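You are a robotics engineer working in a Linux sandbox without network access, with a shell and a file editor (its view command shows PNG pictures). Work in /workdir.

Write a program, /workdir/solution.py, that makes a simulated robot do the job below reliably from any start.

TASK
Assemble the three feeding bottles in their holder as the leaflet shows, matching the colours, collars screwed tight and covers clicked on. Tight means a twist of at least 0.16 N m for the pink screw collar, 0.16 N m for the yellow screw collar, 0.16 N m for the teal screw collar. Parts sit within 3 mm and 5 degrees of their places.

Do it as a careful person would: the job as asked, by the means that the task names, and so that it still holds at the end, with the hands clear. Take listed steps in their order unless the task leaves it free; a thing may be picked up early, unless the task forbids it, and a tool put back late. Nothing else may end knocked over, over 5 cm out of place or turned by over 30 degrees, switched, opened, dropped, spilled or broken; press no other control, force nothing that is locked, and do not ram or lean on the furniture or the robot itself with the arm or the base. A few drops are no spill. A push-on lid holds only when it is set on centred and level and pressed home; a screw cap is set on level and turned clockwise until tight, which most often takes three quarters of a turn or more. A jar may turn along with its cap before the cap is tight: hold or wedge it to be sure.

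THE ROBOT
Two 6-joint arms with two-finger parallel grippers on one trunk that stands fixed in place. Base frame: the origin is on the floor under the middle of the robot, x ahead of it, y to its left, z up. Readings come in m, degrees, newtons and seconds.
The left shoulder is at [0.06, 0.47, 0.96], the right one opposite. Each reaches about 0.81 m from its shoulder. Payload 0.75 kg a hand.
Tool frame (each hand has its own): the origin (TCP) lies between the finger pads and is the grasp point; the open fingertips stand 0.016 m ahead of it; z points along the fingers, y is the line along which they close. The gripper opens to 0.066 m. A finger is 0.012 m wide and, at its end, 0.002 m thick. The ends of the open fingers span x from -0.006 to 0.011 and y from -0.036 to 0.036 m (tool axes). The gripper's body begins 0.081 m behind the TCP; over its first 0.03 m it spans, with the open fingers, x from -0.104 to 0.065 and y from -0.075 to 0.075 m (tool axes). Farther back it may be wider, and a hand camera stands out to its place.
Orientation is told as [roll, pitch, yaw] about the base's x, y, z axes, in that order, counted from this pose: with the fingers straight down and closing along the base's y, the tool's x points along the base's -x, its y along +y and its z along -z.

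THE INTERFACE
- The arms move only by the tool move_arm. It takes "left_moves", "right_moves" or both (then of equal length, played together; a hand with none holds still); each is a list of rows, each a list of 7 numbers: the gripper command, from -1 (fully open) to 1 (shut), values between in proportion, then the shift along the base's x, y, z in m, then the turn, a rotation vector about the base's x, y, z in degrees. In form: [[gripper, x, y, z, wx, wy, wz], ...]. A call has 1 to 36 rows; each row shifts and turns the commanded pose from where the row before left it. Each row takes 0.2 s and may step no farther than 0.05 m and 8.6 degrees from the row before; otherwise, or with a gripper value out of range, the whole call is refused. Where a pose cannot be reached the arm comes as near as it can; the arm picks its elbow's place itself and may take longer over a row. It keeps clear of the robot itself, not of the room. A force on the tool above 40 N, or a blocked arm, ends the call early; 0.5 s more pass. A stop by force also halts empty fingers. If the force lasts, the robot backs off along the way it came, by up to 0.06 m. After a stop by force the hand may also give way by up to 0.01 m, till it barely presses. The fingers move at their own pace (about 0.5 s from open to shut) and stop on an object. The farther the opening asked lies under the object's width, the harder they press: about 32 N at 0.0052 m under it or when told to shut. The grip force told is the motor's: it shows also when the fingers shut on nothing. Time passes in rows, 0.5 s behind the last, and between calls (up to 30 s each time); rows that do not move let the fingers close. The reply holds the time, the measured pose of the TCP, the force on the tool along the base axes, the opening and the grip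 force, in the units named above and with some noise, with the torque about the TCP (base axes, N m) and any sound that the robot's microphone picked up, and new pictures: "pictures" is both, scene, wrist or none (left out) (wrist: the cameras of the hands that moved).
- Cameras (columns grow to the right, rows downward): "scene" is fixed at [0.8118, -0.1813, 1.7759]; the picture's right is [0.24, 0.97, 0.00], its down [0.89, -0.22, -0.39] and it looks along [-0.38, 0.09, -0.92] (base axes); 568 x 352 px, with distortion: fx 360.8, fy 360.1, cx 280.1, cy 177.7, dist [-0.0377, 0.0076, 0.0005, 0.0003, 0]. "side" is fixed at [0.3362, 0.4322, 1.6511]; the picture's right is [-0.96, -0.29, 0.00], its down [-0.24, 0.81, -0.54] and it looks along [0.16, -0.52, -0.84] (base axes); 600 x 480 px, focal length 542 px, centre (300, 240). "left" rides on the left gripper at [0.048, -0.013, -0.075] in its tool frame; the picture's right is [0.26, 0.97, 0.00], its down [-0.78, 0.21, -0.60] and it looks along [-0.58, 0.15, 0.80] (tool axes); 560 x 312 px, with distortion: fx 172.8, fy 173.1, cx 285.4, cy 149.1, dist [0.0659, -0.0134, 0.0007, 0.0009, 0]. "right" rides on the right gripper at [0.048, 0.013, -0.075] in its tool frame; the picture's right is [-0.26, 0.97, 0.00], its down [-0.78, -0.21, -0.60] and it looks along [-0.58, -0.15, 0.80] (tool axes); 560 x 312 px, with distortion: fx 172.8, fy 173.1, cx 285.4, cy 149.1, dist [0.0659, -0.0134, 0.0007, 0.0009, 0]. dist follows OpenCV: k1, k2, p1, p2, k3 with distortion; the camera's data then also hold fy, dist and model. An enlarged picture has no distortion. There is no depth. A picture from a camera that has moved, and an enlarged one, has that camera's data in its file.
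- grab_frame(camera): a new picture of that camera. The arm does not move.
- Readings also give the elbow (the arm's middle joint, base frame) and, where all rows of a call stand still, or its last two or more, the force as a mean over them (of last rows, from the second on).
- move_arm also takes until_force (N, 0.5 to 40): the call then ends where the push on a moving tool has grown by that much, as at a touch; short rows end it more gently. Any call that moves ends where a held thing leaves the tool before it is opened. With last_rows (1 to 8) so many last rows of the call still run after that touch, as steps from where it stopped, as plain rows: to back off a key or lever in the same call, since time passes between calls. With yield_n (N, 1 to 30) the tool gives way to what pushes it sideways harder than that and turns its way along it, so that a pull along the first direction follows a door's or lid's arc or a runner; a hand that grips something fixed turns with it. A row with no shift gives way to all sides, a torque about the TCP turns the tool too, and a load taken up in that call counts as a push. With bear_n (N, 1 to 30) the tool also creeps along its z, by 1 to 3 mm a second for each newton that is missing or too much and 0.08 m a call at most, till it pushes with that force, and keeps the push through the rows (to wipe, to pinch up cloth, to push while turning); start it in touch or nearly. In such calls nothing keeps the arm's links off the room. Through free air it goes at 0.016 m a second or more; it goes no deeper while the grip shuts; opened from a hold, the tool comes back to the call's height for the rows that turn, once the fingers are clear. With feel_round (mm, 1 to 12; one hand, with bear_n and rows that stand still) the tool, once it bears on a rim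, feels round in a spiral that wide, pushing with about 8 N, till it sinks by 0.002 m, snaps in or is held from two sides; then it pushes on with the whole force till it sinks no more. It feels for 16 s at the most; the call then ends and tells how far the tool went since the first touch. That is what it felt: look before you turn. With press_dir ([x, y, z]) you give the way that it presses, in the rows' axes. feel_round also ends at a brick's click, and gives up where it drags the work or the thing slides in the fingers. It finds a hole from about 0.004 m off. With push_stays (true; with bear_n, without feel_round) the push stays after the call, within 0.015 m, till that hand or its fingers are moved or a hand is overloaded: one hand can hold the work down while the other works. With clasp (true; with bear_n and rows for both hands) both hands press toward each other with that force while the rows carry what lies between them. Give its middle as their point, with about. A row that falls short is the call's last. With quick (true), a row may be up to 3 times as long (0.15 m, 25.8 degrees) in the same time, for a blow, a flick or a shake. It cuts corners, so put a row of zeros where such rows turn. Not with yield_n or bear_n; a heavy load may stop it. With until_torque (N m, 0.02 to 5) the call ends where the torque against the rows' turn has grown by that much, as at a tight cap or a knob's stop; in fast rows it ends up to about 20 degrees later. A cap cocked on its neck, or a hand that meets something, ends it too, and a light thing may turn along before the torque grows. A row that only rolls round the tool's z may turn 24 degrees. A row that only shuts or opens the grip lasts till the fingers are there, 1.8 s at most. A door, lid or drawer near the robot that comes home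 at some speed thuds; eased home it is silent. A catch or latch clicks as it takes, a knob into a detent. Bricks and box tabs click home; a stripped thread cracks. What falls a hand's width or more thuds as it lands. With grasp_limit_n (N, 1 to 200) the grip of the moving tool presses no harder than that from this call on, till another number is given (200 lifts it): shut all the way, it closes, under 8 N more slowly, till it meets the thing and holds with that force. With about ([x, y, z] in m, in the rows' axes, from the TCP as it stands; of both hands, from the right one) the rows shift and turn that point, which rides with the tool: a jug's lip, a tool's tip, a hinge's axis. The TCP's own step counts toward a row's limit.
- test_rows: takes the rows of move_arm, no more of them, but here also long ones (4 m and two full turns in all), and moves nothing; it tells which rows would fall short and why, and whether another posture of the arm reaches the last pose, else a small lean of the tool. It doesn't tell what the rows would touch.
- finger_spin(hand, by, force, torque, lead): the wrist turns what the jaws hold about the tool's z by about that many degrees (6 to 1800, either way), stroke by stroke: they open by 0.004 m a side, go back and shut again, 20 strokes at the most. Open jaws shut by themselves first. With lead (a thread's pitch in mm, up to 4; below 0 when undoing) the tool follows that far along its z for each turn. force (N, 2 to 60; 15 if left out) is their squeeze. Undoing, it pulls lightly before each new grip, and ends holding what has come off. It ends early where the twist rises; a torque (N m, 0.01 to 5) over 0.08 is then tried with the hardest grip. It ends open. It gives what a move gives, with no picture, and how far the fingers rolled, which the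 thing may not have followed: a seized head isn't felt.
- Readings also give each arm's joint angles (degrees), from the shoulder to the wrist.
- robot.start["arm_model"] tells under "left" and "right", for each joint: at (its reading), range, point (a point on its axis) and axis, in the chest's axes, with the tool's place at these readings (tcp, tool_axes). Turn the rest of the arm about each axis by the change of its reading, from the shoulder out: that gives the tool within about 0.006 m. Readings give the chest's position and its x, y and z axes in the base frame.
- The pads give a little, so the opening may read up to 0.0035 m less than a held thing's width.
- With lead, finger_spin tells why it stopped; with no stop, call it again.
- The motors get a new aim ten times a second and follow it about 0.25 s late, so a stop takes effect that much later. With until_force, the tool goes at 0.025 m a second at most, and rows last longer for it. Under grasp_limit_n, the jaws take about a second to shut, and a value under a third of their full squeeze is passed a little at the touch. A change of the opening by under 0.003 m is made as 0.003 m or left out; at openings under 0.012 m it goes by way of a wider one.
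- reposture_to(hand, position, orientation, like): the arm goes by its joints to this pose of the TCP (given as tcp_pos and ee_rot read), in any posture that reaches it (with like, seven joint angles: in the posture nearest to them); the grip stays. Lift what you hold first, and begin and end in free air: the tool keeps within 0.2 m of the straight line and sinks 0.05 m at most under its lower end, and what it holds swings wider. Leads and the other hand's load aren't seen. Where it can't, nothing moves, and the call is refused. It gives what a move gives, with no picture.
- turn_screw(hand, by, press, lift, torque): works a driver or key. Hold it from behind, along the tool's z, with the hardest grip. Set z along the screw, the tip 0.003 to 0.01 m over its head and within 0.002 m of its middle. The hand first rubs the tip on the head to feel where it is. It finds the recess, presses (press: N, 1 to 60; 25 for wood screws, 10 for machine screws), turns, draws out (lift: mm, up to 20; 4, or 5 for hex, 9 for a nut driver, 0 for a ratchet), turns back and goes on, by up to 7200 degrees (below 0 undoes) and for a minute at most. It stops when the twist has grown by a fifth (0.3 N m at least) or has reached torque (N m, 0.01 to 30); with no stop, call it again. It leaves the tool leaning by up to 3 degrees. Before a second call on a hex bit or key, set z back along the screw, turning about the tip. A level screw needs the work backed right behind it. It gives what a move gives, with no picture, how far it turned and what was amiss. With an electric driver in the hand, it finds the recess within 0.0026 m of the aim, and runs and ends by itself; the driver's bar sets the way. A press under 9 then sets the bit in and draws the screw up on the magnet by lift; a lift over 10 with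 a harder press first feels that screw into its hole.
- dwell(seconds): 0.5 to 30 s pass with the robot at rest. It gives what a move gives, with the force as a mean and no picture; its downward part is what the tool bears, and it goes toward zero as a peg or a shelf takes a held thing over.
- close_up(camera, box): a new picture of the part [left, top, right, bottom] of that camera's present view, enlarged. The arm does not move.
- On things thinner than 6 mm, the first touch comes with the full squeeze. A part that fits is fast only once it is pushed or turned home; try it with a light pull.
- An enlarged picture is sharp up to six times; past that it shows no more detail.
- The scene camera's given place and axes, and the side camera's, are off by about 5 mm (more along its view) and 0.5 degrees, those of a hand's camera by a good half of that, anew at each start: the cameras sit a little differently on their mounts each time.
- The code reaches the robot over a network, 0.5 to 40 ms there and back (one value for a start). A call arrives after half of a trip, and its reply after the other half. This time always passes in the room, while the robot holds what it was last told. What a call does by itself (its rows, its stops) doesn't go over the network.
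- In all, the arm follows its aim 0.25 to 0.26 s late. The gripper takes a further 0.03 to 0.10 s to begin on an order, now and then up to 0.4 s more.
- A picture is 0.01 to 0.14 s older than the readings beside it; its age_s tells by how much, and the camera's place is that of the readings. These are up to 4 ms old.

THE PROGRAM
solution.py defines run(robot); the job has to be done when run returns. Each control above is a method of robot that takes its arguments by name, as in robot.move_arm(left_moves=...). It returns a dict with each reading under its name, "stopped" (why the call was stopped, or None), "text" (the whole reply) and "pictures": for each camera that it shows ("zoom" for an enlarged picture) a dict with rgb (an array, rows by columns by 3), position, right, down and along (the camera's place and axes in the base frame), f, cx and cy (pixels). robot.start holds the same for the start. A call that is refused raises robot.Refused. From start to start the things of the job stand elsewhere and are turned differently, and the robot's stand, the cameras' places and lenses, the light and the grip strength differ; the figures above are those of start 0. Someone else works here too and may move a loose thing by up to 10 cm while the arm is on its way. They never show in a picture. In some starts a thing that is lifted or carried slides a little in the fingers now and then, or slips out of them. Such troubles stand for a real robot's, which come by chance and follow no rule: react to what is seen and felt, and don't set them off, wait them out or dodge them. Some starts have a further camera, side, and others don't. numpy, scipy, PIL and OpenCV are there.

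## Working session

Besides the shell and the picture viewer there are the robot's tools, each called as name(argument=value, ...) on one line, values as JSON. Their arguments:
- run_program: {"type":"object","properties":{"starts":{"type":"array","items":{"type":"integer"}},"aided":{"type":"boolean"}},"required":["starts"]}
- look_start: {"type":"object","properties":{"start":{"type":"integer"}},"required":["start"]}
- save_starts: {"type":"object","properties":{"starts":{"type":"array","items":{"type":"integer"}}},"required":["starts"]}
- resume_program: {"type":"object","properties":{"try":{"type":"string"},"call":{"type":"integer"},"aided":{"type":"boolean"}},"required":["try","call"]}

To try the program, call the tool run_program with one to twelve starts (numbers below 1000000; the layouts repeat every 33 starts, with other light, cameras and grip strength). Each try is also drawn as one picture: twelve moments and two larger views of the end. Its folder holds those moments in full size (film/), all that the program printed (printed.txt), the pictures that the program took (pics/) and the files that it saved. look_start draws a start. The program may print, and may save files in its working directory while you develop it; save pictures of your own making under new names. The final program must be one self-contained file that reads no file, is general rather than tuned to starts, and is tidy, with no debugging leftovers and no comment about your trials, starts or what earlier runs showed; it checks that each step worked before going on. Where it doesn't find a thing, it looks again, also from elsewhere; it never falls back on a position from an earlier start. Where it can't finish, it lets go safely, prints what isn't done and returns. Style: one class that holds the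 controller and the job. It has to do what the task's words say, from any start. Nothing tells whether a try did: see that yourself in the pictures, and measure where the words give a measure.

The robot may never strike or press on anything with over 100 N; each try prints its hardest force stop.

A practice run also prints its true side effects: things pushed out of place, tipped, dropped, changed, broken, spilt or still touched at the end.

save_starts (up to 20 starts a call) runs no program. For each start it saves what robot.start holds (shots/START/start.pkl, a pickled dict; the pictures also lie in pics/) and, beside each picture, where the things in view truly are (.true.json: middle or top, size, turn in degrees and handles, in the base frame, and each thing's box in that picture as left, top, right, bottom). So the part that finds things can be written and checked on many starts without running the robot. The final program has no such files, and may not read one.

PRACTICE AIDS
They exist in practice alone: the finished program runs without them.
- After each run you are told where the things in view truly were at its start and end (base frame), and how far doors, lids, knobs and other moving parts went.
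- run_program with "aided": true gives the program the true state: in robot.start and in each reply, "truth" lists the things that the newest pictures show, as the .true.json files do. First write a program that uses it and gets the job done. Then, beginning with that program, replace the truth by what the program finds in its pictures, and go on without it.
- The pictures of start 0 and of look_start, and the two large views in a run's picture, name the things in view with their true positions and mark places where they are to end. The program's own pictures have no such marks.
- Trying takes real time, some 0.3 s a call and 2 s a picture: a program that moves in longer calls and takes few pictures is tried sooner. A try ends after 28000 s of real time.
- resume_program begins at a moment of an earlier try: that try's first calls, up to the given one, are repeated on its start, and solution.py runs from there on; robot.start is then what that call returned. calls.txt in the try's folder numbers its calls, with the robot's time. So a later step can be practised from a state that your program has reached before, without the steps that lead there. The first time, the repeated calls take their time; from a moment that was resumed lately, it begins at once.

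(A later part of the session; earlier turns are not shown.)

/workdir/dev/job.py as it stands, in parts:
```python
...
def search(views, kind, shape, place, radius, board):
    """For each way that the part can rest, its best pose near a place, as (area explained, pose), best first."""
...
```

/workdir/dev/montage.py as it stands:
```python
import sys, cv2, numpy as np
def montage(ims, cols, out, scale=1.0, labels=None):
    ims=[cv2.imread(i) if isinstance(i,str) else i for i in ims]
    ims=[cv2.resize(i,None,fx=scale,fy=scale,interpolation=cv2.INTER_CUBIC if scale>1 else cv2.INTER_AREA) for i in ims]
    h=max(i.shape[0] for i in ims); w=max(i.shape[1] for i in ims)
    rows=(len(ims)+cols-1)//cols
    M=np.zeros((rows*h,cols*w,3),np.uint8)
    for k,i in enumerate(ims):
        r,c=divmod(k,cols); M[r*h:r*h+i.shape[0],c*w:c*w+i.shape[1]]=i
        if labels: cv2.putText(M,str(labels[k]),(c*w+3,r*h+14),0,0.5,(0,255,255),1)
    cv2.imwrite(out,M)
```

View /workdir/dev/v/m.png

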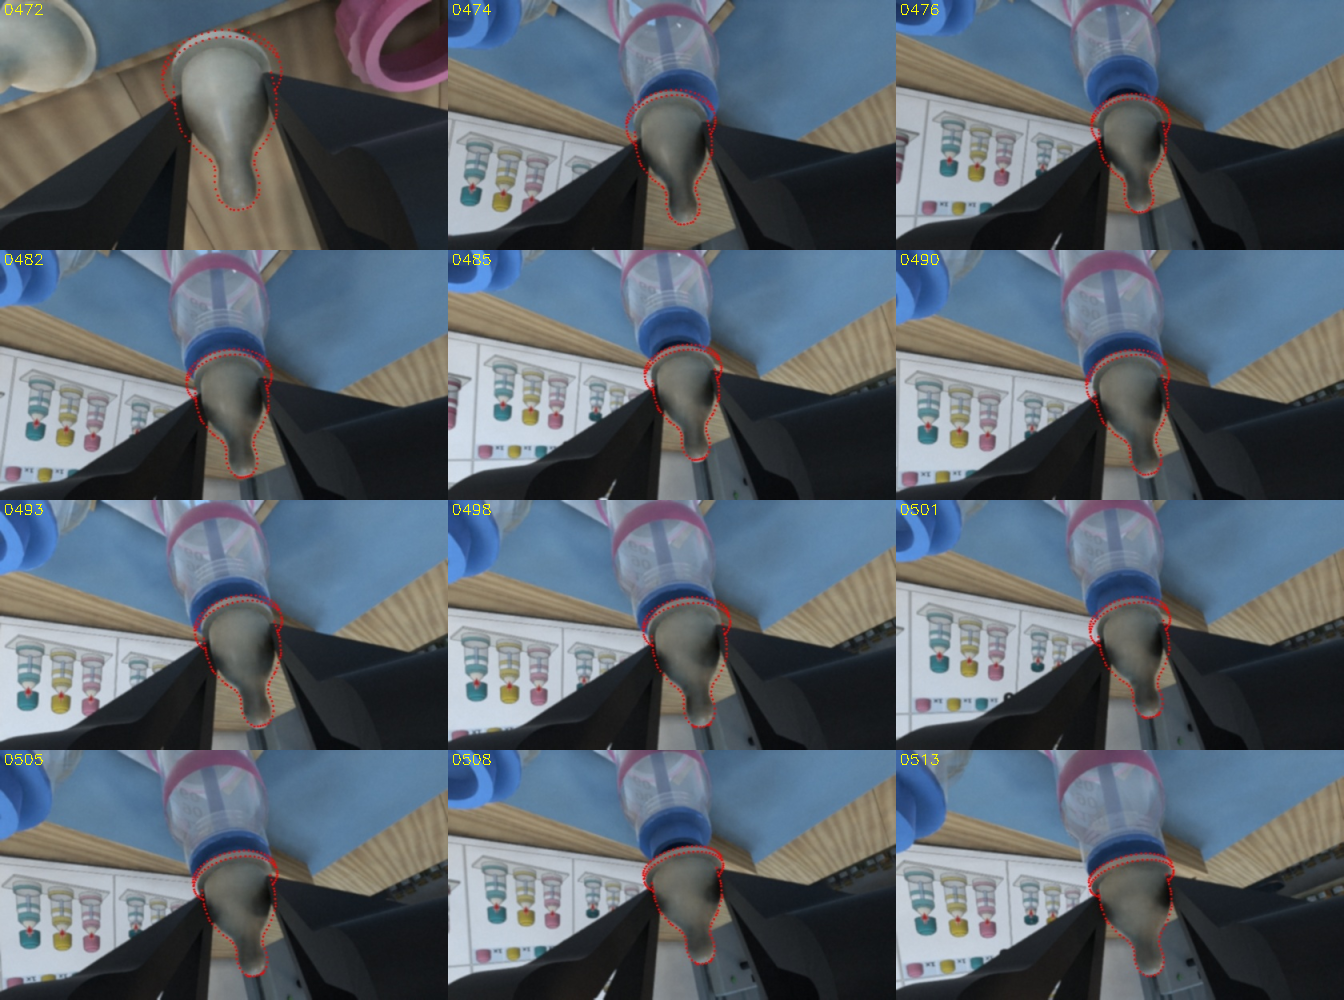

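```bash
cd /workdir; awk '$1>=466 && $1<=535' runs/021_start105/calls.log | awk '{for(i=1;i<=NF;i++) if($i=="gap") printf "%s:%s/%s ", $1,$(i+1),$(i+2)}'; echo; grep -h -A2 "gripped" runs/021*/log.txt | grep -B1 "inspect teat" | cut -c1-130 | head -70
```

```text
466:46.6/0.1 467:46.6/0.1 468:46.6/0.1 469:27.1/4.4 470:25.5/8.0 471:24.8/6.1 473:24.8/6.0 475:24.8/5.6 477:24.8/5.3 478:24.8/6.1 479:24.8/5.9 480:24.8/5.7 481:24.9/6.0 483:24.8/5.8 484:24.8/6.2 486:24.8/6.3 487:24.8/5.6 488:24.8/6.1 489:24.8/6.4 491:24.8/6.4 492:24.8/6.6 494:24.8/6.2 495:24.8/5.8 496:24.8/5.5 497:25.3/8.0 499:25.2/7.3 500:24.8/5.8 502:24.8/5.8 503:24.8/5.8 504:25.5/8.5 506:29.5/10.4 507:29.7/8.3 509:29.7/8.3 510:29.7/9.2 511:29.7/8.8 512:29.8/8.7 514:29.7/8.6 515:29.7/8.5 517:29.7/8.7 518:29.7/9.3 519:29.7/9.4 520:29.7/8.9 521:29.7/9.3 523:29.7/8.5 524:29.7/8.4 526:29.7/9.0 528:29.7/8.9 529:29.7/8.5 531:29.7/9.0 532:29.7/9.1 533:29.7/9.2 534:29.7/8.7 535:29.8/8.7 
 223   300  gripped 26.100 5.500 [-0.9 -2.5  1.5]
 226   303  inspect teat d [-2.  -1.1 -1.1 -1.  -0.5 -0. ] 0.83 0.94 in hand [ 2.8 -0.4  9.4] axis [-0.489 -0.009 -0.872]
--
 244   330  gripped 26.400 4.500 [ 1.1  0.8 -0.9]
 247   332  inspect teat d [ 2.4  1.5  0.4 -1.6  0.4 -0. ] 0.83 0.94 in hand [-1.  -1.3  7.1] axis [-0.449 -0.008 -0.894]
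--
 265   355  gripped 25.900 8.500 [-1.2  0.7 -1.8]
 268   358  inspect teat d [ 0.4  0.3  0.3  1.3  1.6 -0. ] 0.81 0.97 in hand [-0.8 -1.6  5.9] axis [-0.326 -0.02  -0.945]
--
 368   456  gripped 26.700 6.300 [ 0.496 -0.112  0.725]
 371   458  inspect teat d [ 1.7 -0.7  0.5 -0.6  0.5  0. ] 0.81 0.96 in hand [ 0.  -1.4  8.3] axis [-0.36   0.002 -0.933]
--
 214   284  gripped 27.000 4.100 [ 0.9 -2.5  1.1]
 217   286  inspect teat d [-0.7 -0.6 -0.4 -0.2 -0.2 -0. ] 0.85 0.98 in hand [ 2.8 -1.1  7.7] axis [-0.645 -0.001 -0.765]
--
 246   322  gripped 31.600 4.300 [-1.9 -0.3 -0.5]
 249   324  inspect teat d [-1.7 -4.2  0.1 -2.9 -0.  -0. ] 0.85 0.93 in hand [-3.9 -0.2  7.6] axis [-0.463  0.004 -0.887]
--
 350   424  gripped 25.500 6.300 [ 0.998  0.021 -0.933]
 353   427  inspect teat d [ 0.9 -1.4  0.8 -0.5 -0.8  0. ] 0.83 0.93 in hand [ 0.1 -1.2  6.2] axis [-0.334  0.007 -0.942]
--
 417   503  gripped 35.400 9.000 [-1.6  0.  -4.4]
 420   505  inspect teat d [-0.1 -1.3 -0.5 20.9 17.2 -0.9] 0.83 0.79 in hand [-2.7  0.1  4.6] axis [-0.837 -0.045 -0.546]
--
 521   617  gripped 26.700 8.600 [ 0.  -1.1  4. ]
 524   620  inspect teat d [  0.1  -0.9  -4.3 -11.2  -7.5   3.3] 0.85 0.74 in hand [ 2.9  2.3 15.5] axis [-0.111  0.007 -0.994]
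--
 622   721  gripped 32.200 4.600 [ 1.4  0.5 -0.4]
 625   723  inspect teat d [ 1.9  1.3  0.6 -1.   0.9  0. ] 0.81 0.96 in hand [-1.2 -0.1  7.6] axis [-0.525 -0.006 -0.851]
--
 763   855  gripped 33.100 3.300 [1.5 1.1 0.2]
 766   857  inspect teat d [ 0.7 -0.   1.8 -0.1  0.5 -0. ] 0.81 0.94 in hand [ 0.4 -0.1  5.9] axis [-0.514 -0.004 -0.858]
--
 910   994  gripped 32.500 6.400 [0.6 1.6 0.3]
 913   996  inspect teat d [ 0.2  1.2  1.9 -2.6  1.7  0. ] 0.78 0.94 in hand [-0.2  0.2  6.4] axis [-0.556  0.004 -0.831]
--
 929  1014  gripped 32.500 7.500 [ 0.311  0.13  -0.49 ]
 932  1016  inspect teat d [-0.5  2.   2.7  1.   0.2  0. ] 0.83 0.94 in hand [-3.   0.   5.6] axis [-0.32   0.002 -0.947]
--
1026  1101  gripped 32.500 3.700 [ 0.97   0.259 -0.442]
1029  1103  inspect teat d [ 1.9  2.2  1.5  0.2  0.1 -0. ] 0.83 0.94 in hand [-2.8 -0.2  7.4] axis [-0.496 -0.002 -0.869]
--
1055  1134  gripped 32.200 5.400 [0.  1.1 0.3]
1058  1136  inspect teat d [ 0.1  0.6  2.2 -1.4  0.8  0. ] 0.81 0.96 in hand [-0.6 -0.2  6.1] axis [-0.532 -0.009 -0.847]
--
1124  1200  gripped 32.500 3.900 [ 0.1  1.  -1. ]
1127  1202  inspect teat d [-0.3  2.3  2.1  1.2  0.2  0. ] 0.83 0.96 in hand [-2.4 -0.1  5.6] axis [-0.323  0.003 -0.947]
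--
 284   351  gripped 27.400 6.700 [ 0.7  0.3 -1.3]
 287   353  inspect teat d [ 0.9 -0.3  0.8  1.   1.1  0. ] 0.81 0.97 in hand [-1.2 -0.6  6.2] axis [-0.444 -0.011 -0.896]
--
 352   409  gripped 27.400 3.600 [ 1.  -2.2 -1.3]
 355   411  inspect teat d [-1.1 -1.9  0.7  1.2  0.5 -0. ] 0.81 1.00 in hand [ 1.2 -0.7  5.4] axis [-0.364 -0.014 -0.931]
--
 409   461  gripped 26.700 5.300 [-0.1  1.7 -2.2]
 412   463  inspect teat d [-1.3 -0.2  0.3 -0.7  0.3 -0.2] 0.83 0.99 in hand [-0.3 -0.6  4.7] axis [-0.963 -0.003 -0.269]
--
 469   561  gripped 27.100 4.400 [ 0.3 -2.  -0.2]
 472   563  inspect teat d [-0.4  1.5 -0.6  1.   0.   0. ] 0.83 0.94 in hand [ 3.5 -1.   8.7] axis [-0.443 -0.    -0.897]
--
 566   655  gripped 26.400 6.600 [-0.2  2.3  0.2]
 569   658  inspect teat d [ 0.5  0.1 -1.2 -0.5 -0.2  0. ] 0.83 1.00 in hand [ 2.6 -1.   8.2] axis [-0.518  0.001 -0.856]
--
 669   758  gripped 26.900 5.100 [3.4 1.6 1. ]
 672   760  inspect teat d [ 1.4 -1.  -0.3 -1.3  2.   0. ] 0.78 0.94 in hand [ 3.5 -0.9  7.8] axis [-0.472 -0.001 -0.882]
--
 767   849  gripped 26.900 5.200 [-0.5  2.5  1. ]
 770   851  inspect teat d [-0.2 -0.8 -0.4 -2.6  1.6 -0. ] 0.78 0.93 in hand [ 3.5 -0.7  7.6] axis [-0.55  -0.027 -0.835]
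--
 826   900  gripped 27.100 4.600 [ 1.1  0.8 -0.5]
```

```bash
cd /workdir; cat > dev/downs.py <<'EOF'
import sys,glob,re,numpy as np
kind=sys.argv[1]
for d in sorted(glob.glob('/workdir/runs/%s*'%sys.argv[2])):
    gaps={}
    for l in open(d+'/calls.log'):
        m=re.search(r'gap (\S+) (\S+)',l); gaps[int(l.split()[0])]=m.group(1)+':'+m.group(2)
    L=open(d+'/log.txt').read().split('\n'); last=None; out=[]
    for l in L:
        w=l.split()
        if len(w)<4: continue
        if w[2]=='inspect': last=l
        if w[2]=='seat' and last and ' '+kind in last: out.append([]); 
        if w[2]=='down' and ' '+kind in last:
            v=np.array(re.search(r'\[(.*?)\]',l).group(1).split(),float); ax=np.array(re.search(r'axis \[(.*?)\]',last).group(1).split(),float)
            h=np.array(re.search(r'hand \[(.*?)\]',last).group(1).split(),float)
            out[-1].append((w[0],v,np.degrees(np.arccos(-ax[2])),h,gaps.get(int(w[0])-1,gaps.get(int(w[0])))))
        if w[2]=='seated' and kind==w[3] and out and out[-1]: out[-1].append(l[l.index('d ['):][:60])
    for o in out:
        if o and (len(sys.argv)<4 or isinstance(o[-1],str)):
            end=o.pop() if isinstance(o[-1],str) else ''
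            print(d[-3:],o[0][0],'sl %.0f>%.0f'%(o[0][2],o[-1][2]),' '.join('%.1f/%.1f(%s)'%(np.hypot(*v[:2]),v[2],g) for _,v,_,_,g in o),end)
EOF
python dev/downs.py teat 021 s
```

```text
100 233 sl 49>49 5.2/-0.5(29.1:7.3) d [-0.7  0.7  0.4  0.2  0.4  0. ] 0.55 0.93 at [ 23.2  82.4 
100 254 sl 30>30 2.1/3.1(28.4:10.5) d [-0.2 -0.5  0.2 -0.2  0.7 -0. ] 0.56 0.96 at [ 23.1  -2.4 
100 378 sl 50>50 7.6/2.6(29.3:7.5) d [-0.4 -0.8  0.9 -0.4  0.8  0. ] 0.63 0.96 at [ 23.6 -82.6 
101 226 sl 55>60 2.8/5.0(29.6:9.7) 2.6/4.0(29.9:10.3) d [-0.3  0.2 -4.2 -0.6 -0.6  0. ] 0.04 0.71 at [ 21.5  78.5 Traceback (most recent call last):
  File "/workdir/dev/downs.py", line 21, in <module>
    print(d[-3:],o[0][0],'sl %.0f>%.0f'%(o[0][2],o[-1][2]),' '.join('%.1f/%.1f(%s)'%(np.hypot(*v[:2]),v[2],g) for _,v,_,_,g in o),end)
                         ~~~~~~~~~~~~~~^~~~~~~~~~~~~~~~~~~
TypeError: must be real number, not str
```

```bash
cd /workdir; sed -i 's/and out and out\[-1\]: out/and out and out[-1] and not isinstance(out[-1][-1],str): out/' dev/downs.py; python dev/downs.py teat 021 | cut -c1-230
```

```text
100 233 sl 49>49 5.2/-0.5(29.1:7.3) d [-0.7  0.7  0.4  0.2  0.4  0. ] 0.55 0.93 at [ 23.2  82.4 
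100 254 sl 30>30 2.1/3.1(28.4:10.5) d [-0.2 -0.5  0.2 -0.2  0.7 -0. ] 0.56 0.96 at [ 23.1  -2.4 
100 278 sl 45>45 4.7/4.3(26.9:12.3) 5.1/17.9(29.6:7.5) 4.9/16.5(29.6:7.7) 10.4/17.5(29.6:7.8) 5.3/17.8(29.6:7.5) 1.6/11.2(29.5:7.0) 2.2/11.3(29.6:7.3) 1.3/12.2(29.6:7.7) 
100 378 sl 50>50 7.6/2.6(29.3:7.5) d [-0.4 -0.8  0.9 -0.4  0.8  0. ] 0.63 0.96 at [ 23.6 -82.6 
101 226 sl 55>60 2.8/5.0(29.6:9.7) 2.6/4.0(29.9:10.3) d [-0.3  0.2 -4.2 -0.6 -0.6  0. ] 0.04 0.71 at [ 21.5  78.5 
101 259 sl 37>81 1.0/8.0(34.2:9.5) 1.3/8.1(35.7:9.9) 3.3/6.7(35.7:9.6) 1.7/15.9(35.7:9.7) 1.6/9.5(35.7:9.5) 2.8/10.6(35.4:8.5) 1.7/16.3(35.4:8.8) 2.9/18.6(35.4:8.6) 
101 360 sl 24>44 1.4/4.8(26.4:10.4) 1.5/5.4(29.6:9.9) 0.7/5.3(29.6:10.1) 1.3/4.0(29.6:5.9) d [ 2.8 -2.6  5.9  9.6  8.1 -0. ] 0.48 0.78 at [ 25.8   1.8 
101 429 sl 53>68 0.9/4.8(35.7:10.4) 0.4/2.1(35.7:10.0) d [ 1.2  1.   3.  -8.6 10.8 -0. ] 0.54 1.00 at [ 22.9  -1.6 
101 532 sl 0>0 4.0/10.4(22.9:6.1) 
101 633 sl 45>56 0.9/5.8(32.2:15.6) 1.3/8.2(35.4:8.2) 1.9/6.4(35.4:7.8) 1.7/8.7(34.8:6.3) 0.6/11.1(34.8:6.4) 3.0/9.4(34.8:6.5) 0.9/10.3(34.8:6.1) 1.0/11.6(34.8:6.9) 
101 774 sl 35>40 1.7/9.5(29.0:6.7) 0.8/5.6(31.9:16.3) 2.1/7.9(34.8:9.4) 3.4/6.9(31.3:6.4) 0.9/10.0(34.5:7.7) 1.7/9.7(34.5:8.1) 0.4/9.3(34.5:8.8) 1.0/9.9(34.5:7.8) 
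101 920 sl 36>36 0.6/4.0(31.9:16.8) d [-0.  -0.2  2.6 -0.7  0.9 -0. ] 0.61 0.95 at [ 25.5  -0.7 
101 940 sl 32>39 2.6/7.3(33.3:10.8) 2.5/10.5(34.8:9.8) 2.2/11.6(34.8:9.4) 1.9/11.5(34.8:9.1) 2.8/11.3(34.8:9.6) 2.9/11.0(34.8:9.5) 3.7/11.2(34.8:9.6) 0.9/11.7(34.8:9.7) 
101 1065 sl 41>12 1.7/8.7(29.3:6.5) 1.0/5.6(34.5:6.1) 0.9/5.4(34.5:6.3) 1.3/7.3(34.5:5.6) 
101 1137 sl 14>17 1.3/8.7(33.3:18.0) 2.0/5.4(35.4:8.8) 1.8/5.4(35.4:8.7) 1.6/4.2(35.4:8.9) 1.6/4.3(35.4:8.4) 1.6/2.8(35.4:8.0) d [-0.   0.1  1.4 -0.3  1.1  0. ] 0.59 0.96 at [ 25.4 -81.6 
102 296 sl 27>25 2.6/7.7(27.0:12.3) 1.0/5.9(29.8:9.8) 1.4/7.9(29.8:10.3) 2.5/9.5(29.8:9.8) 1.8/7.2(29.8:10.5) 2.7/8.6(29.8:10.7) 1.1/2.0(29.8:10.0) d [ 0.5  0.5  1.4 -0.5  0.5 -0. ] 0.57 0.95 at [ 24.   79.7 
102 363 sl 22>26 1.6/5.7(29.4:7.5) 0.5/6.5(29.9:8.1) 2.8/8.7(30.1:8.9) 1.0/7.6(29.9:8.8) 2.2/9.1(29.9:8.6) 0.4/3.0(29.9:8.9) d [ 0.3 -0.6  0.4 -0.2  0.1  0. ] 0.45 0.93 at [ 24.9  -1.1 
102 423 sl 75>75 1.9/0.0(29.1:9.0) d [ 0.8 -0.4  0.  -0.  -0.2 -0. ] 0.49 0.90 at [ 24.9 -80.5 
105 482 sl 31>48 1.6/6.0(24.9:6.0) 2.7/6.7(24.8:6.4) 2.1/7.2(25.3:8.0) 2.1/4.0(25.5:8.5) 0.6/4.6(29.8:8.7) 1.5/7.0(29.7:9.3) 2.2/6.8(29.7:9.0) 2.0/5.8(29.8:8.7) 
105 579 sl 42>34 1.3/5.1(25.1:6.7) 0.9/6.8(24.8:5.7) 2.0/7.7(24.8:6.0) 0.4/6.6(24.8:5.9) 1.4/6.9(24.8:5.6) 1.5/6.2(24.8:5.3) 1.1/5.7(24.8:5.9) 7.7/8.8(24.8:5.9) 
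105 682 sl 32>51 0.3/8.1(24.6:6.4) 1.6/8.1(24.8:6.3) 2.6/7.9(29.5:10.3) 2.3/8.7(29.6:8.3) 1.2/6.2(29.7:8.4) 0.5/5.5(29.6:8.2) 1.3/5.5(29.6:8.0) 0.6/6.4(29.6:8.5) 
105 777 sl 33>47 1.1/7.4(24.5:6.1) 1.4/5.9(24.5:5.9) 1.4/6.2(24.8:7.1) 2.7/6.6(29.5:9.0) 1.0/4.5(29.5:8.8) 1.8/3.5(29.5:9.2) d [-0.7 -0.1  0.2  0.3  0.2 -0. ] 0.65 0.91 at [ 23.6  79.4 
105 837 sl 28>32 0.9/7.1(24.8:5.4) 2.0/3.7(26.7:12.2) d [-0.9 -0.1  0.4 -0.4  0.5 -0. ] 0.61 0.90 at [ 22.9  -0.5 
105 864 sl 24>24 1.1/3.5(26.0:10.8) d [ 0.3  0.3  0.2 -0.4  0.3  0. ] 0.57 0.92 at [ 24.5 -80.2 
107 854 sl 39>70 3.7/4.0(35.3:10.4) 1.9/5.1(35.6:9.4) 1.9/7.9(35.6:9.7) 2.5/5.7(35.6:10.1) 2.0/4.9(35.4:9.3) 4.7/13.8(35.3:9.0) 2.5/13.2(35.3:9.4) 2.6/12.7(35.3:9.0) 
107 953 sl 21>21 2.4/1.3(29.3:11.2) d [-0.1  0.7  0.9  0.4 -0.2 -0. ] 0.25 0.91 at [ 24.3  78.9 
107 974 sl 27>83 1.3/8.4(29.7:6.2) 2.3/8.8(31.4:12.4) 3.0/9.3(35.7:10.2) 0.9/5.9(35.6:8.8) 1.0/16.7(35.6:8.8) 2.4/4.6(35.6:8.9) 2.3/4.8(35.6:7.8) 2.9/5.9(35.6:8.5) 
107 1083 sl 33>80 1.7/8.8(30.0:5.8) 0.5/6.7(35.1:10.4) 4.0/10.0(35.6:9.0) 5.6/7.2(35.4:10.0) 0.8/9.2(35.3:10.0) 0.5/9.0(35.3:9.1) 1.0/9.5(35.3:10.0) 0.5/9.5(35.3:9.3) 
107 1291 sl 30>9 2.8/9.6(25.1:6.5) 3.8/9.3(25.1:6.1) 3.5/8.2(25.3:7.5) 2.2/9.4(25.1:5.5) 1.6/8.2(25.1:6.6) 1.7/8.9(25.1:6.8) 7.2/6.9(25.3:7.3) 2.1/8.9(25.1:6.9) 
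107 1443 sl 11>11 2.1/8.6(30.0:6.7) 
107 1538 sl 8>8 3.5/8.2(30.7:5.1) 
107 1737 sl 74>84 2.0/10.5(25.1:5.7) 1.7/10.9(25.2:6.4) 3.0/9.0(25.8:7.9) 1.4/9.5(25.1:5.5) 1.4/9.5(25.2:5.6) 2.1/9.0(25.2:6.3) 0.4/9.8(25.2:5.2) 1.6/10.5(25.1:5.5) 
107 1889 sl 26>10 4.9/9.4(26.5:7.7) 1.9/9.5(26.0:6.8) 4.7/9.1(26.7:8.5) 4.4/8.2(26.0:6.7) 3.3/0.8(26.7:9.5) 
107 2037 sl 75>84 1.7/9.6(25.3:5.6) 1.4/10.2(25.3:5.7) 0.8/8.4(25.3:5.7) 1.4/9.6(25.3:6.4) 1.6/9.0(25.3:5.3) 1.7/8.9(25.3:5.9) 1.2/8.5(25.8:7.0) 1.0/7.4(25.8:6.7) 
```

```bash
cd /workdir; awk '$1>=254 && $1<=384' runs/021_start100/log.txt | grep -v -E "lined|stack" | cut -c1-170
```

```text
 254   341  inspect teat d [-0.7 -0.2  0.4 -1.5  3.7 -0. ] 0.92 0.87 in hand [-0.8 -1.2  7. ] axis [-0.504 -0.016 -0.864]
 254   341  down [-1.9 -0.9  3.1 -1.6  3.7  0.2] [0.8, 1.2, 2.1]
 257   344  seated teat d [-0.2 -0.5  0.2 -0.2  0.7 -0. ] 0.56 0.96 at [ 23.1  -2.4 117.8] tilt 0.8
 257   344  ===== teat 1 real 725 cpu 42
 257   344  plan right 0.391 True 30.200 20.000
 259   349  locate teat d [-2.2 -2.9 -0.8 -0.7  0.5 -0. ] 0.18 0.96 at [ -12.4 -350.1   13.1] tilt 1.5
 261   350  locate teat d [ 0.2  0.9 -0.4  0.5 -0.  -0. ] 0.05 0.97 at [ -12.2 -349.3   12.7] tilt 1.1
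 265   355  gripped 25.900 8.500 [-1.2  0.7 -1.8]
 268   358  inspect teat d [ 0.4  0.3  0.3  1.3  1.6 -0. ] 0.81 0.97 in hand [-0.8 -1.6  5.9] axis [-0.326 -0.02  -0.945]
 268   358  seat cost 0.000
 270   362  inspect teat d [-0.   0.4  0.1  1.2 -1.   0. ] 0.81 0.95 in hand [-1.1 -1.3  5.9] axis [-0.3   -0.026 -0.954]
 272   363  inspect teat d [-0.1 -0.2  0.3 -0.  -0.9  0. ] 0.81 0.98 in hand [-1.  -1.4  5.5] axis [-0.288 -0.016 -0.957]
 278   368  inspect teat d [  1.2   0.1  -2.8 -16.4  22.7  -0.1] 0.76 0.74 in hand [-1.1 -2.   8.4] axis [-0.704 -0.024 -0.71 ]
 278   368  down [ -3.8  -2.7   4.3 -16.   22.    0. ] [-0.4, -0.5, 7.8]
 281   372  inspect teat d [-0.3  0.5 -0.8 -3.9  3.9 -0. ] 0.76 0.74 in hand [-0.6 -1.4  9.1] axis [-0.769 -0.01  -0.64 ]
 287   377  inspect teat d [ 0.9  0.1  0.7  1.1 -1.6  0. ] 0.85 0.77 in hand [-1.6 -1.9  9.3] axis [-0.746 -0.008 -0.665]
 287   377  down [ 4.6  2.1 17.9  1.9 -3.5  0.1] [0.6, 1.3, 19.7]
 290   379  inspect teat d [ 0.7  0.8 -0.   1.4 -1.7  0. ] 0.83 0.79 in hand [-2.2 -1.6 10. ] axis [-0.72  -0.011 -0.694]
 296   384  inspect teat d [-0.7  0.1 -0.2 -0.9  0.6 -0. ] 0.74 0.71 in hand [-1.7 -1.1  9.7] axis [-0.732 -0.003 -0.681]
 296   384  down [ 3.9  2.9 16.5  0.8 -1.6 -0. ] [1.1, -2.4, 19.7]
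 299   386  inspect teat d [ 0.2 -1.2 -0.7 -6.3  2.4 -0.1] 0.76 0.69 in hand [-0.9 -2.2  9.8] axis [-0.795  0.061 -0.604]
 305   392  inspect teat d [ 0.2  0.7  0.4  1.3 -0.6  0. ] 0.76 0.78 in hand [-1.5 -1.7 10.1] axis [-0.782  0.049 -0.622]
 305   392  down [ 4.5  9.4 17.5  2.9 -2.1  0.6] [-5.0, 0.5, 19.8]
 308   394  inspect teat d [ 0.1 -0.4  4.4  0.4 -1.3 -0. ] 0.76 0.74 in hand [-4.9 -1.9  7.3] axis [-0.767  0.057 -0.639]
 314   400  inspect teat d [-0.9 -0.8 -1.3  4.7 -7.   0. ] 0.81 0.73 in hand [-3.1 -2.   7.1] axis [-0.664  0.063 -0.745]
 314   400  down [ 4.4  3.  17.8  6.  -9.2  0.2] [-10.3, 0.0, 32.0]
 317   402  inspect teat d [-0.2  1.  -2.1  2.5  0.8  0.3] 0.90 0.77 in hand [-1.8 -1.2  8.8] axis [-0.655  0.02  -0.756]
 323   407  inspect teat d [-1.8 -0.6  0.9 -1.2  8.7  0.1] 0.85 0.78 in hand [-1.1 -0.5  6.9] axis [-0.749 -0.052 -0.66 ]
 323   407  down [-0.   1.6 11.2 -0.5  7.6 -0. ] [-0.1, -0.1, 7.0]
 326   410  inspect teat d [-1.  -0.2 -0.   5.1 -7.  -0.3] 0.83 0.80 in hand [-0.4 -0.1  6.2] axis [-0.641 -0.052 -0.765]
 332   415  inspect teat d [-0.  -0.   0.2 -2.2  3.1  0. ] 0.83 0.80 in hand [-0.5 -0.1  6. ] axis [-0.69  -0.053 -0.722]
 332   415  down [ 1.7 -1.4 11.3 -1.2  2.2 -0.1] [-3.7, -1.4, 10.7]
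 335   417  inspect teat d [-0.1 -0.4 -0.  -0.5 -1.5 -0. ] 0.83 0.72 in hand [-0.3 -0.4  5.8] axis [-0.679 -0.03  -0.734]
 338   419  inspect teat d [-0.2  0.2 -0.  -0.4  2.9  0. ] 0.83 0.80 in hand [-0.2 -0.1  5.8] axis [-0.71  -0.053 -0.702]
 338   419  down [ 0.2  1.3 12.2  0.4  1.5 -0.1] [-4.3, -1.1, 11.3]
 339   420  MISHAP the teat does not go onto the teal bottle's place @ advance:1827 seat:1679
 339   420  ===== teat 1 real 1115 cpu 50
 342   423  aside 1.447 [0.334 0.066 0.748] [0. 0. 1.]
 344   428  inspect teat d [-0.8 -0.6  0.1 -0.9  0.1  0.1] 0.78 0.83 in hand [ 0.6 -0.   5.2] axis [-0.719 -0.04  -0.694]
 362   439  surveyed 7 of 7 pcov:t0/q0.83 tcov:t0/q0.80 ycov:t90/q0.76 tcol:t0/q0.74 ycol:t0/q0.66 pcol:t0/q0.63 tea:t1/q0.52
 362   439  plan right 0.112 True 30.200 20.000
 364   451  locate teat d [-0.7 -0.6  1.2  0.1  0.6 -0. ] 0.56 0.95 at [-97.6 161.1  15.6] tilt 1.0
 366   452  locate teat d [-0.1  0.   0.1  0.3 -0.1 -0. ] 0.53 0.96 at [-97.7 161.1  15.7] tilt 0.7
 368   456  gripped 26.700 6.300 [ 0.496 -0.112  0.725]
 371   458  inspect teat d [ 1.7 -0.7  0.5 -0.6  0.5  0. ] 0.81 0.96 in hand [ 0.  -1.4  8.3] axis [-0.36   0.002 -0.933]
 371   458  seat cost 0.000
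 373   462  inspect teat d [ 0.1  0.2 -0.2  0.3  0.8  0. ] 0.81 0.94 in hand [-0.1 -1.3  8.5] axis [-0.367 -0.011 -0.93 ]
 375   464  inspect teat d [ 0.4  0.1 -0.4 -0.4  0.1 -0. ] 0.83 0.97 in hand [-0.3 -1.5  9.1] axis [-0.373 -0.007 -0.928]
 378   467  inspect teat d [ -1.1  -0.7  -0.1 -17.3  22.7   0. ] 0.83 0.75 in hand [ 0.9 -1.4  8.7] axis [-0.771 -0.009 -0.637]
 378   467  down [ -5.2  -5.5   2.6 -17.2  22.7   0.1] [1.6, 0.8, 3.2]
 381   470  seated teat d [-0.4 -0.8  0.9 -0.4  0.8  0. ] 0.63 0.96 at [ 23.6 -82.6 117.8] tilt 0.9
 381   470  ===== teat 0 real 1269 cpu 58
```

```bash
cd /workdir; awk '$2>=1132 && $2<=1420' runs/021_start102/log.txt | grep -v -E "lined" | cut -c1-150
```

```text
1088  1132  stack teal d [-1.2  0.3  1.3  0.3  0.   0. ] 173.00 0.83 at [ 22.  -80.   10.3] tilt 0.3
1088  1132  seated collar d [ 0.4  0.8  0.1  0.4 -0.1  0. ] 0.42 0.87 at [ 22.5 -80.  105.6] tilt 0.4
1088  1132  ===== collar 0 real 4005 cpu 73
1109  1141  surveyed 3 of 3 pcov:t0/q0.91 tcov:t0/q0.88 ycov:t0/q0.85
1109  1141  plan right 0.179 True 45.400 30.000
1111  1149  locate cover d [-1.5  0.2  0.8  0.3  0.3  0. ] 0.83 0.91 at [ 126.1 -245.5   24.5] tilt 0.2
1113  1150  locate cover d [ 0.   0.1 -0.4 -0.1  0.1  0. ] 0.81 0.96 at [ 126.1 -245.4   24.1] tilt 0.1
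1115  1153  gripped 43.800 10.300 [ 0.4  0.4 -1.3]
1118  1155  inspect cover d [ 2.7  1.9  0.6  0.2 -0.2  0. ] 1.00 0.95 in hand [-2.9 -1.2  8.6] axis [-0.502  0.002 -0.865]
1118  1155  seat cost 0.005
1120  1159  inspect cover d [-0.   0.2  0.   0.3  0.1  0. ] 1.00 0.94 in hand [-3.1 -1.   8.7] axis [-0.499 -0.003 -0.867]
1120  1159  stack pink d [-0.9 -0.8  0.8 -0.  -0.  -0. ] 144.00 0.77 at [24.1 79.2  9.8] tilt 0.0
1122  1161  inspect cover d [-0.6 -0.5  0.2  0.1 -0.1 -0. ] 1.00 0.87 in hand [-2.6 -0.7  8.1] axis [-0.497 -0.003 -0.868]
1122  1161  stack pink d [-0.3 -0.5  1.3 -0.2  0.1 -0. ] 162.00 0.74 at [23.5 78.5 10.3] tilt 0.2
1128  1166  inspect cover d [ 0.  0. -0.  0. -0. -0.] 1.00 0.91 in hand [-2.6 -0.7  8.2] axis [-0.496 -0.002 -0.868]
1128  1166  stack pink d [-0.2 -0.2  1.9 -0.1  0.1  0. ] 168.00 0.80 at [23.4 78.5 10.9] tilt 0.2
1128  1166  down [ 1.   1.   2.5  0.3 -0.6  0.1] [-3.6, -2.8, 5.2]
1131  1168  stack pink d [ 0.3  0.3  1.5 -0.1  0.1 -0. ] 130.00 0.76 at [23.8 78.9 10.5] tilt 0.2
1131  1168  seated cover d [-0.4 -0.4  0.2  0.3  0.3  0. ] 0.52 0.70 at [ 23.6  78.9 122.9] tilt 0.4
1131  1168  ===== cover 3 real 4084 cpu 77
1136  1181  stack pink d [-0.   0.9 -0.1 -0.   0.2  0. ] 136.00 0.48 at [24.7 80.9  8.9] tilt 0.2
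1141  1185  press 6 [-1.2  1.8 -3.   0.4  0.2  0. ] [1.6, -2.2, 4.7] False
1142  1186  press 11 [-4.3  2.5 -9.1  1.1  0.9 -0.1] [-1.5, 1.1, 5.0] False
1143  1187  press 16 [ -4.    1.6 -11.1   0.9   0.8  -0.4] [-1.5, -2.0, 8.0] False
1144  1187  press 21 [ -2.    0.7 -13.2   0.4   0.2  -0.6] [2.6, -5.1, 13.2] False
1145  1188  press 26 [ -2.7   1.5 -14.1   0.6   0.5  -0.6] [-3.4, 1.2, 12.9] False
1146  1189  press 31 [ -2.4   1.3 -15.8   0.5   0.4  -0.6] [0.5, -3.2, 17.6] False
1147  1190  press 36 [ -2.6   2.4 -16.2   0.8   0.4  -0.6] [-1.8, -0.8, 19.7] False
1148  1190  press 41 [ -2.5   1.7 -17.3   0.6   0.4  -0.8] [1.0, -6.7, 24.6] False
1149  1191  press 46 [ -2.7   1.4 -18.3   0.5   0.3  -1. ] [-1.7, -3.2, 27.1] False
1150  1192  press 51 [ -3.2   2.2 -18.7   0.9   0.5  -1.4] [-6.7, 2.7, 28.3] False
1151  1193  press 56 [ -3.    1.8 -19.7   0.8   0.4  -1.5] [-4.8, -0.5, 32.0] False
1153  1195  MISHAP the pink cover does not click @ advance:1816 press:1803
1153  1195  ===== cover 3 real 4195 cpu 78
1172  1202  surveyed 2 of 3 tcov:t0/q0.89 ycov:t1/q0.85
1174  1210  stack pink d [-0.7  2.6 -0.9 -0.   0.1 -0. ] 109.00 0.61 at [24.2 82.6  8.1] tilt 0.1
1240  1246  surveyed 2 of 3 ycov:t0/q0.80 tcov:t0/q0.78
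1243  1273  stack pink d [-0.6 -0.1  1.7  0.3 -0.1 -0. ] 131.00 0.65 at [24.7 80.5 10.7] tilt 0.4
1243  1273  plan right 0.314 True 45.400 20.000
1246  1282  locate cover d [-1.   1.6  1.2 -0.4 -0.8  0. ] 0.77 0.97 at [ -47.4 -264.1   24.6] tilt 0.8
1248  1284  locate cover d [ 0.1 -0.3 -0.4  0.1  0.1 -0. ] 0.79 0.99 at [ -47.3 -264.4   24.2] tilt 0.7
1251  1287  gripped 43.700 11.600 [-1.  -0.3 -1.2]
1254  1289  inspect cover d [-0.  -2.5  0.1  0.2 -0.1  0. ] 1.00 0.98 in hand [-2.5 -1.1  8.6] axis [-0.338 -0.003 -0.941]
1254  1289  seat cost 0.000
1256  1295  inspect cover d [ 0.1  0.  -0.1 -0.2  0.   0. ] 1.00 0.97 in hand [-2.5 -1.1  8.7] axis [-0.341 -0.001 -0.94 ]
1256  1295  stack yellow d [-0.1 -0.4  0.7 -0.1 -0.   0. ] 190.00 0.76 at [24.9 -0.6  9.7] tilt 0.1
1258  1297  inspect cover d [-0.9 -0.6  0.6  0.1 -0.2 -0. ] 1.00 0.95 in hand [-1.7 -0.9  7.7] axis [-0.337  0.001 -0.941]
1258  1297  stack yellow d [-0.3 -0.3  0.7 -0.1  0.2  0. ] 177.00 0.71 at [24.3 -0.7  9.7] tilt 0.2
1263  1300  inspect cover d [ 0.   0.  -0.   0.2  0.   0. ] 1.00 0.95 in hand [-1.8 -0.8  7.8] axis [-0.335 -0.002 -0.942]
1263  1300  stack yellow d [-0.2  0.1  0.9 -0.1  0.2 -0. ] 177.00 0.74 at [24.3 -0.6  9.9] tilt 0.2
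1263  1300  down [ 0.5 -0.3  3.3  0.4 -0.3 -0.2] [-5.1, -4.9, 2.4]
1266  1303  stack yellow d [-0.2 -0.1  0.9 -0.1  0.1  0. ] 164.00 0.81 at [24.4 -0.5  9.9] tilt 0.1
1266  1303  seated cover d [ 0.3 -0.3  0.8  0.5 -0.9 -0. ] 0.77 0.96 at [ 25.2  -0.3 122.9] tilt 1.0
1266  1303  ===== cover 3 real 4427 cpu 99
1270  1307  stack yellow d [-0.4 -0.7  1.7  0.   0.1 -0. ] 264.00 0.90 at [24.4 -0.7 10.7] tilt 0.1
1273  1310  press 6 [ 0.1 -0.4  1.2  0.3  0.  -0. ] [-2.1, -2.4, 7.8] False
1274  1310  press 11 [-1.  -1.7  0.7 -0.2  0.3 -0.1] [-1.8, -3.0, 12.7] False
1275  1311  press 16 [-0.7 -1.7  0.7 -0.2  0.3  0. ] [4.2, 2.9, 15.6] False
1276  1312  press 21 [-1.3 -1.3  0.3 -0.4  0.2  0.1] [3.6, 3.1, 17.1] True
1278  1314  ===== cover 2 real 4467 cpu 100
1278  1314  plan right 0.137 True 45.400 20.000
1280  1317  locate cover d [-1.4  0.2  1.4  0.5 -0.3  0. ] 0.80 0.99 at [ 108.8 -168.2   24.6] tilt 0.8
1282  1318  locate cover d [ 0.5  0.3 -1.1 -0.2  0.3  0. ] 0.77 0.94 at [ 109.3 -167.9   23.5] tilt 0.5
1287  1324  gripped 44.000 11.400 [-1.   0.2 -1.3]
1290  1326  inspect cover d [1.5 1.3 0.5 0.1 0.2 0. ] 1.00 0.91 in hand [-3.1 -1.   8.2] axis [-0.341 -0.004 -0.94 ]
1290  1326  seat cost 0.000
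1292  1330  inspect cover d [ 0.2  0.1 -0.1 -0.1 -0.  -0. ] 1.00 0.93 in hand [-3.2 -1.   8.4] axis [-0.341 -0.003 -0.94 ]
1292  1330  stack teal d [-0.3 -0.3  0.1  0.1  0.1  0. ] 202.00 0.82 at [ 24.5 -80.1   9.1] tilt 0.1
1294  1332  inspect cover d [-0.9 -0.5  0.6  0.  -0.1 -0. ] 1.00 0.96 in hand [-2.5 -0.8  7.5] axis [-0.339 -0.002 -0.941]
1294  1332  stack teal d [-0.5  0.   1.4 -0.1  0.1 -0. ] 174.00 0.74 at [ 23.9 -80.5  10.4] tilt 0.2
1300  1337  inspect cover d [-0.   0.  -0.   0.1  0.   0. ] 1.00 0.95 in hand [-2.4 -0.8  7.5] axis [-0.339 -0.003 -0.941]
1300  1337  stack teal d [ 0.   0.3  1.3 -0.1  0.2 -0. ] 176.00 0.74 at [ 24.  -80.2  10.3] tilt 0.2
1300  1337  down [ 1.4 -0.1  3.4  0.3 -0.5 -0.2] [0.4, 0.8, 3.4]
1303  1339  stack teal d [-0.4 -0.4  1.4 -0.2  0.2 -0. ] 159.00 0.80 at [ 23.7 -80.6  10.4] tilt 0.3
1303  1339  seated cover d [ 0.4  0.4  0.   0.3 -0.6 -0. ] 0.77 0.97 at [ 25.  -79.6 122.7] tilt 0.7
1303  1339  ===== cover 2 real 4525 cpu 101
1307  1343  stack teal d [-0.9 -0.1  1.9 -0.2  0.1  0. ] 248.00 0.88 at [ 23.9 -80.4  10.9] tilt 0.2
1309  1346  press 6 [ 1.  -1.5  1.2  0.1  0.1 -0.2] [0.0, -1.4, 8.7] False
1310  1346  press 11 [ 0.8 -1.6  1.1 -0.1  0.  -0.3] [5.3, 2.2, 13.3] False
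1311  1347  press 16 [-0.8 -1.7  0.  -0.3  0.3 -0.4] [4.8, 3.0, 17.8] True
1313  1349  ===== cover 1 real 4560 cpu 101
1313  1349  MISHAP no cover is to be seen within reach @ advance:1828
1313  1349  ===== cover 1 real 4560 cpu 101
1332  1355  surveyed 0 of 1 
1334  1361  stack pink d [-0.   1.1  0.6  0.1  0.  -0. ] 129.00 0.70 at [24.9 81.3  9.6] tilt 0.1
1400  1397  surveyed 0 of 1 
1403  1416  stack pink d [-0.9  0.   1.3  0.3 -0.2 -0. ] 114.00 0.58 at [24.4 80.6 10.3] tilt 0.4
1403  1416  MISHAP no cover is to be seen within reach @ advance:1828
1403  1416  ===== cover 1 real 4684 cpu 111
```

```bash
cd /workdir; awk '$1>=1128 && $1<=1143' runs/021_start102/calls.log | cut -c1-170; cd dev; python - <<'EOF'
from montage import *
import glob
d='/workdir/runs/021_start102/v/'
f=[glob.glob(d+x)[0] for x in ('1128_insp*jpg','1131_seated*jpg','1136_stack*jpg','1174_stack*jpg')]
montage(f,2,'/workdir/dev/v/m.png',0.9,[x.split('/')[-1][:4] for x in f])
EOF
```

```text
1129 move_arm r 1 g-0.68 [0. 0. 0. 0. 0. 0.] {} t 1167.0 [458.9  25.2 901.2] [-2.4, -28.5, 64.1] F [2.  2.2 2.7] M [-0.14  0.09  0.  ] gap 55.0 0.1  right joints allow a 
1130 move_arm r 4 g-0.68 [-3.2 -7.1 69.8  2.1 -1.8 -0.1] {} t 1168.3 [453.   17.  936.7] [-2.4, -27.7, 64.0] F [-0.1 -1.5 -4.2] M [ 0.11 -0.08 -0.02] gap 55.0 0.1  right 
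1132 move_arm r 24 g-0.68 [-254.6 -628.1   74.9   -2.    20.1 -108. ] {} t 1174.0 [ 203.3 -609.4 1046.7] [-0.4, -9.3, -44.8] F [ 2.9 -2.3  0.9] M [-0.06 -0.13  0.02] gap 
1133 move_arm l 22 g-0.68 [ 248.9 -565.6 -116.1   -0.7   -9.1  -96.4] {} t 1179.0 [451.   43.8 939.5] [-0.2, -19.9, -50.9] F [-6.4  7.5 -1. ] M [ 0.08  0.11 -0.03] gap 55
1134 move_arm l 2 g-0.68 [ 0.4  0.7 37.6 -1.6 -1.7  0.1] {} t 1179.9 [451.9  42.9 950.6] [0.2, -19.9, -51.0] F [-1.   0.6 -3.4] M [-0.06 -0.12 -0.01] gap 55.0 0.1  left j
1135 move_arm l 2 g0.94 [  6.9 -11.4 -29.2   1.5   2.3   0. ] {} t 1180.9 [458.9  32.2 947.9] [-0.1, -20.0, -50.9] F [-7.5  8.1 -1.7] M [-0.09 -0.15 -0.03] gap 1.9 0.1  l
1137 move_arm l 1 g0.94 [ 1.3  2.4 -6.6  0.3  0.3  0. ] {} t 1181.7 [460.4  29.9 947.3] [-0.4, -20.5, -50.8] F [ 1.5 -2.5  3.1] M [0.13 0.1  0.06] gap 1.9 0.0  left joint
1138 move_arm l 1 g0.94 [-0.5  3.7  0.   0.7  0.  -0. ] {} t 1182.6 [459.6  34.1 943.8] [-0.1, -19.4, -50.9] F [-2.3  2.7  1.7] M [-0.08 -0.02  0.  ] gap 1.9 0.1  left jo
1139 move_arm l 1 g0.94 [-0.9 -3.8  0.8 -0.8 -0.2  0. ] {} t 1183.3 [460.2  32.1 943.9] [-0.4, -20.0, -50.8] F [ 1.9 -3.   2.5] M [0.13 0.01 0.  ] gap 1.9 0.2  left joint
1140 move_arm l 2 g0.94 [ -0.1   1.2 -11.1   0.6  -0.   -0.1] {} t 1184.2 [460.   31.8 937.7] [-0.3, -20.3, -50.8] F [ 1.1 -0.6  2.8] M [-0.05  0.01 -0.02] gap 1.9 0.1  l
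1141 move_arm l 1 g0.94 [-2.6  3.3 -8.3  1.2  1.  -0. ] {} t 1185.0 [458.7  34.4 933.2] [-0.1, -19.4, -50.9] F [ 1.6 -2.2  4.7] M [-0.06 -0.12  0.  ] gap 1.9 0.1  left jo
1142 move_arm l 1 g0.94 [-1.   1.1 -6.8  0.6  0.5 -0.2] {} t 1185.9 [455.6  35.1 927.1] [-0.2, -18.5, -51.0] F [-1.5  1.1  5. ] M [-0.09 -0.03 -0.03] gap 1.9 0.2  left jo
1143 move_arm l 1 g0.94 [ 2.2  0.8 -6.8 -0.2  0.1  0.2] {} t 1186.6 [455.9  34.2 925.1] [-0.2, -18.7, -51.3] F [-1.5 -2.   8. ] M [0.21 0.08 0.02] gap 1.9 0.1  left joint
```

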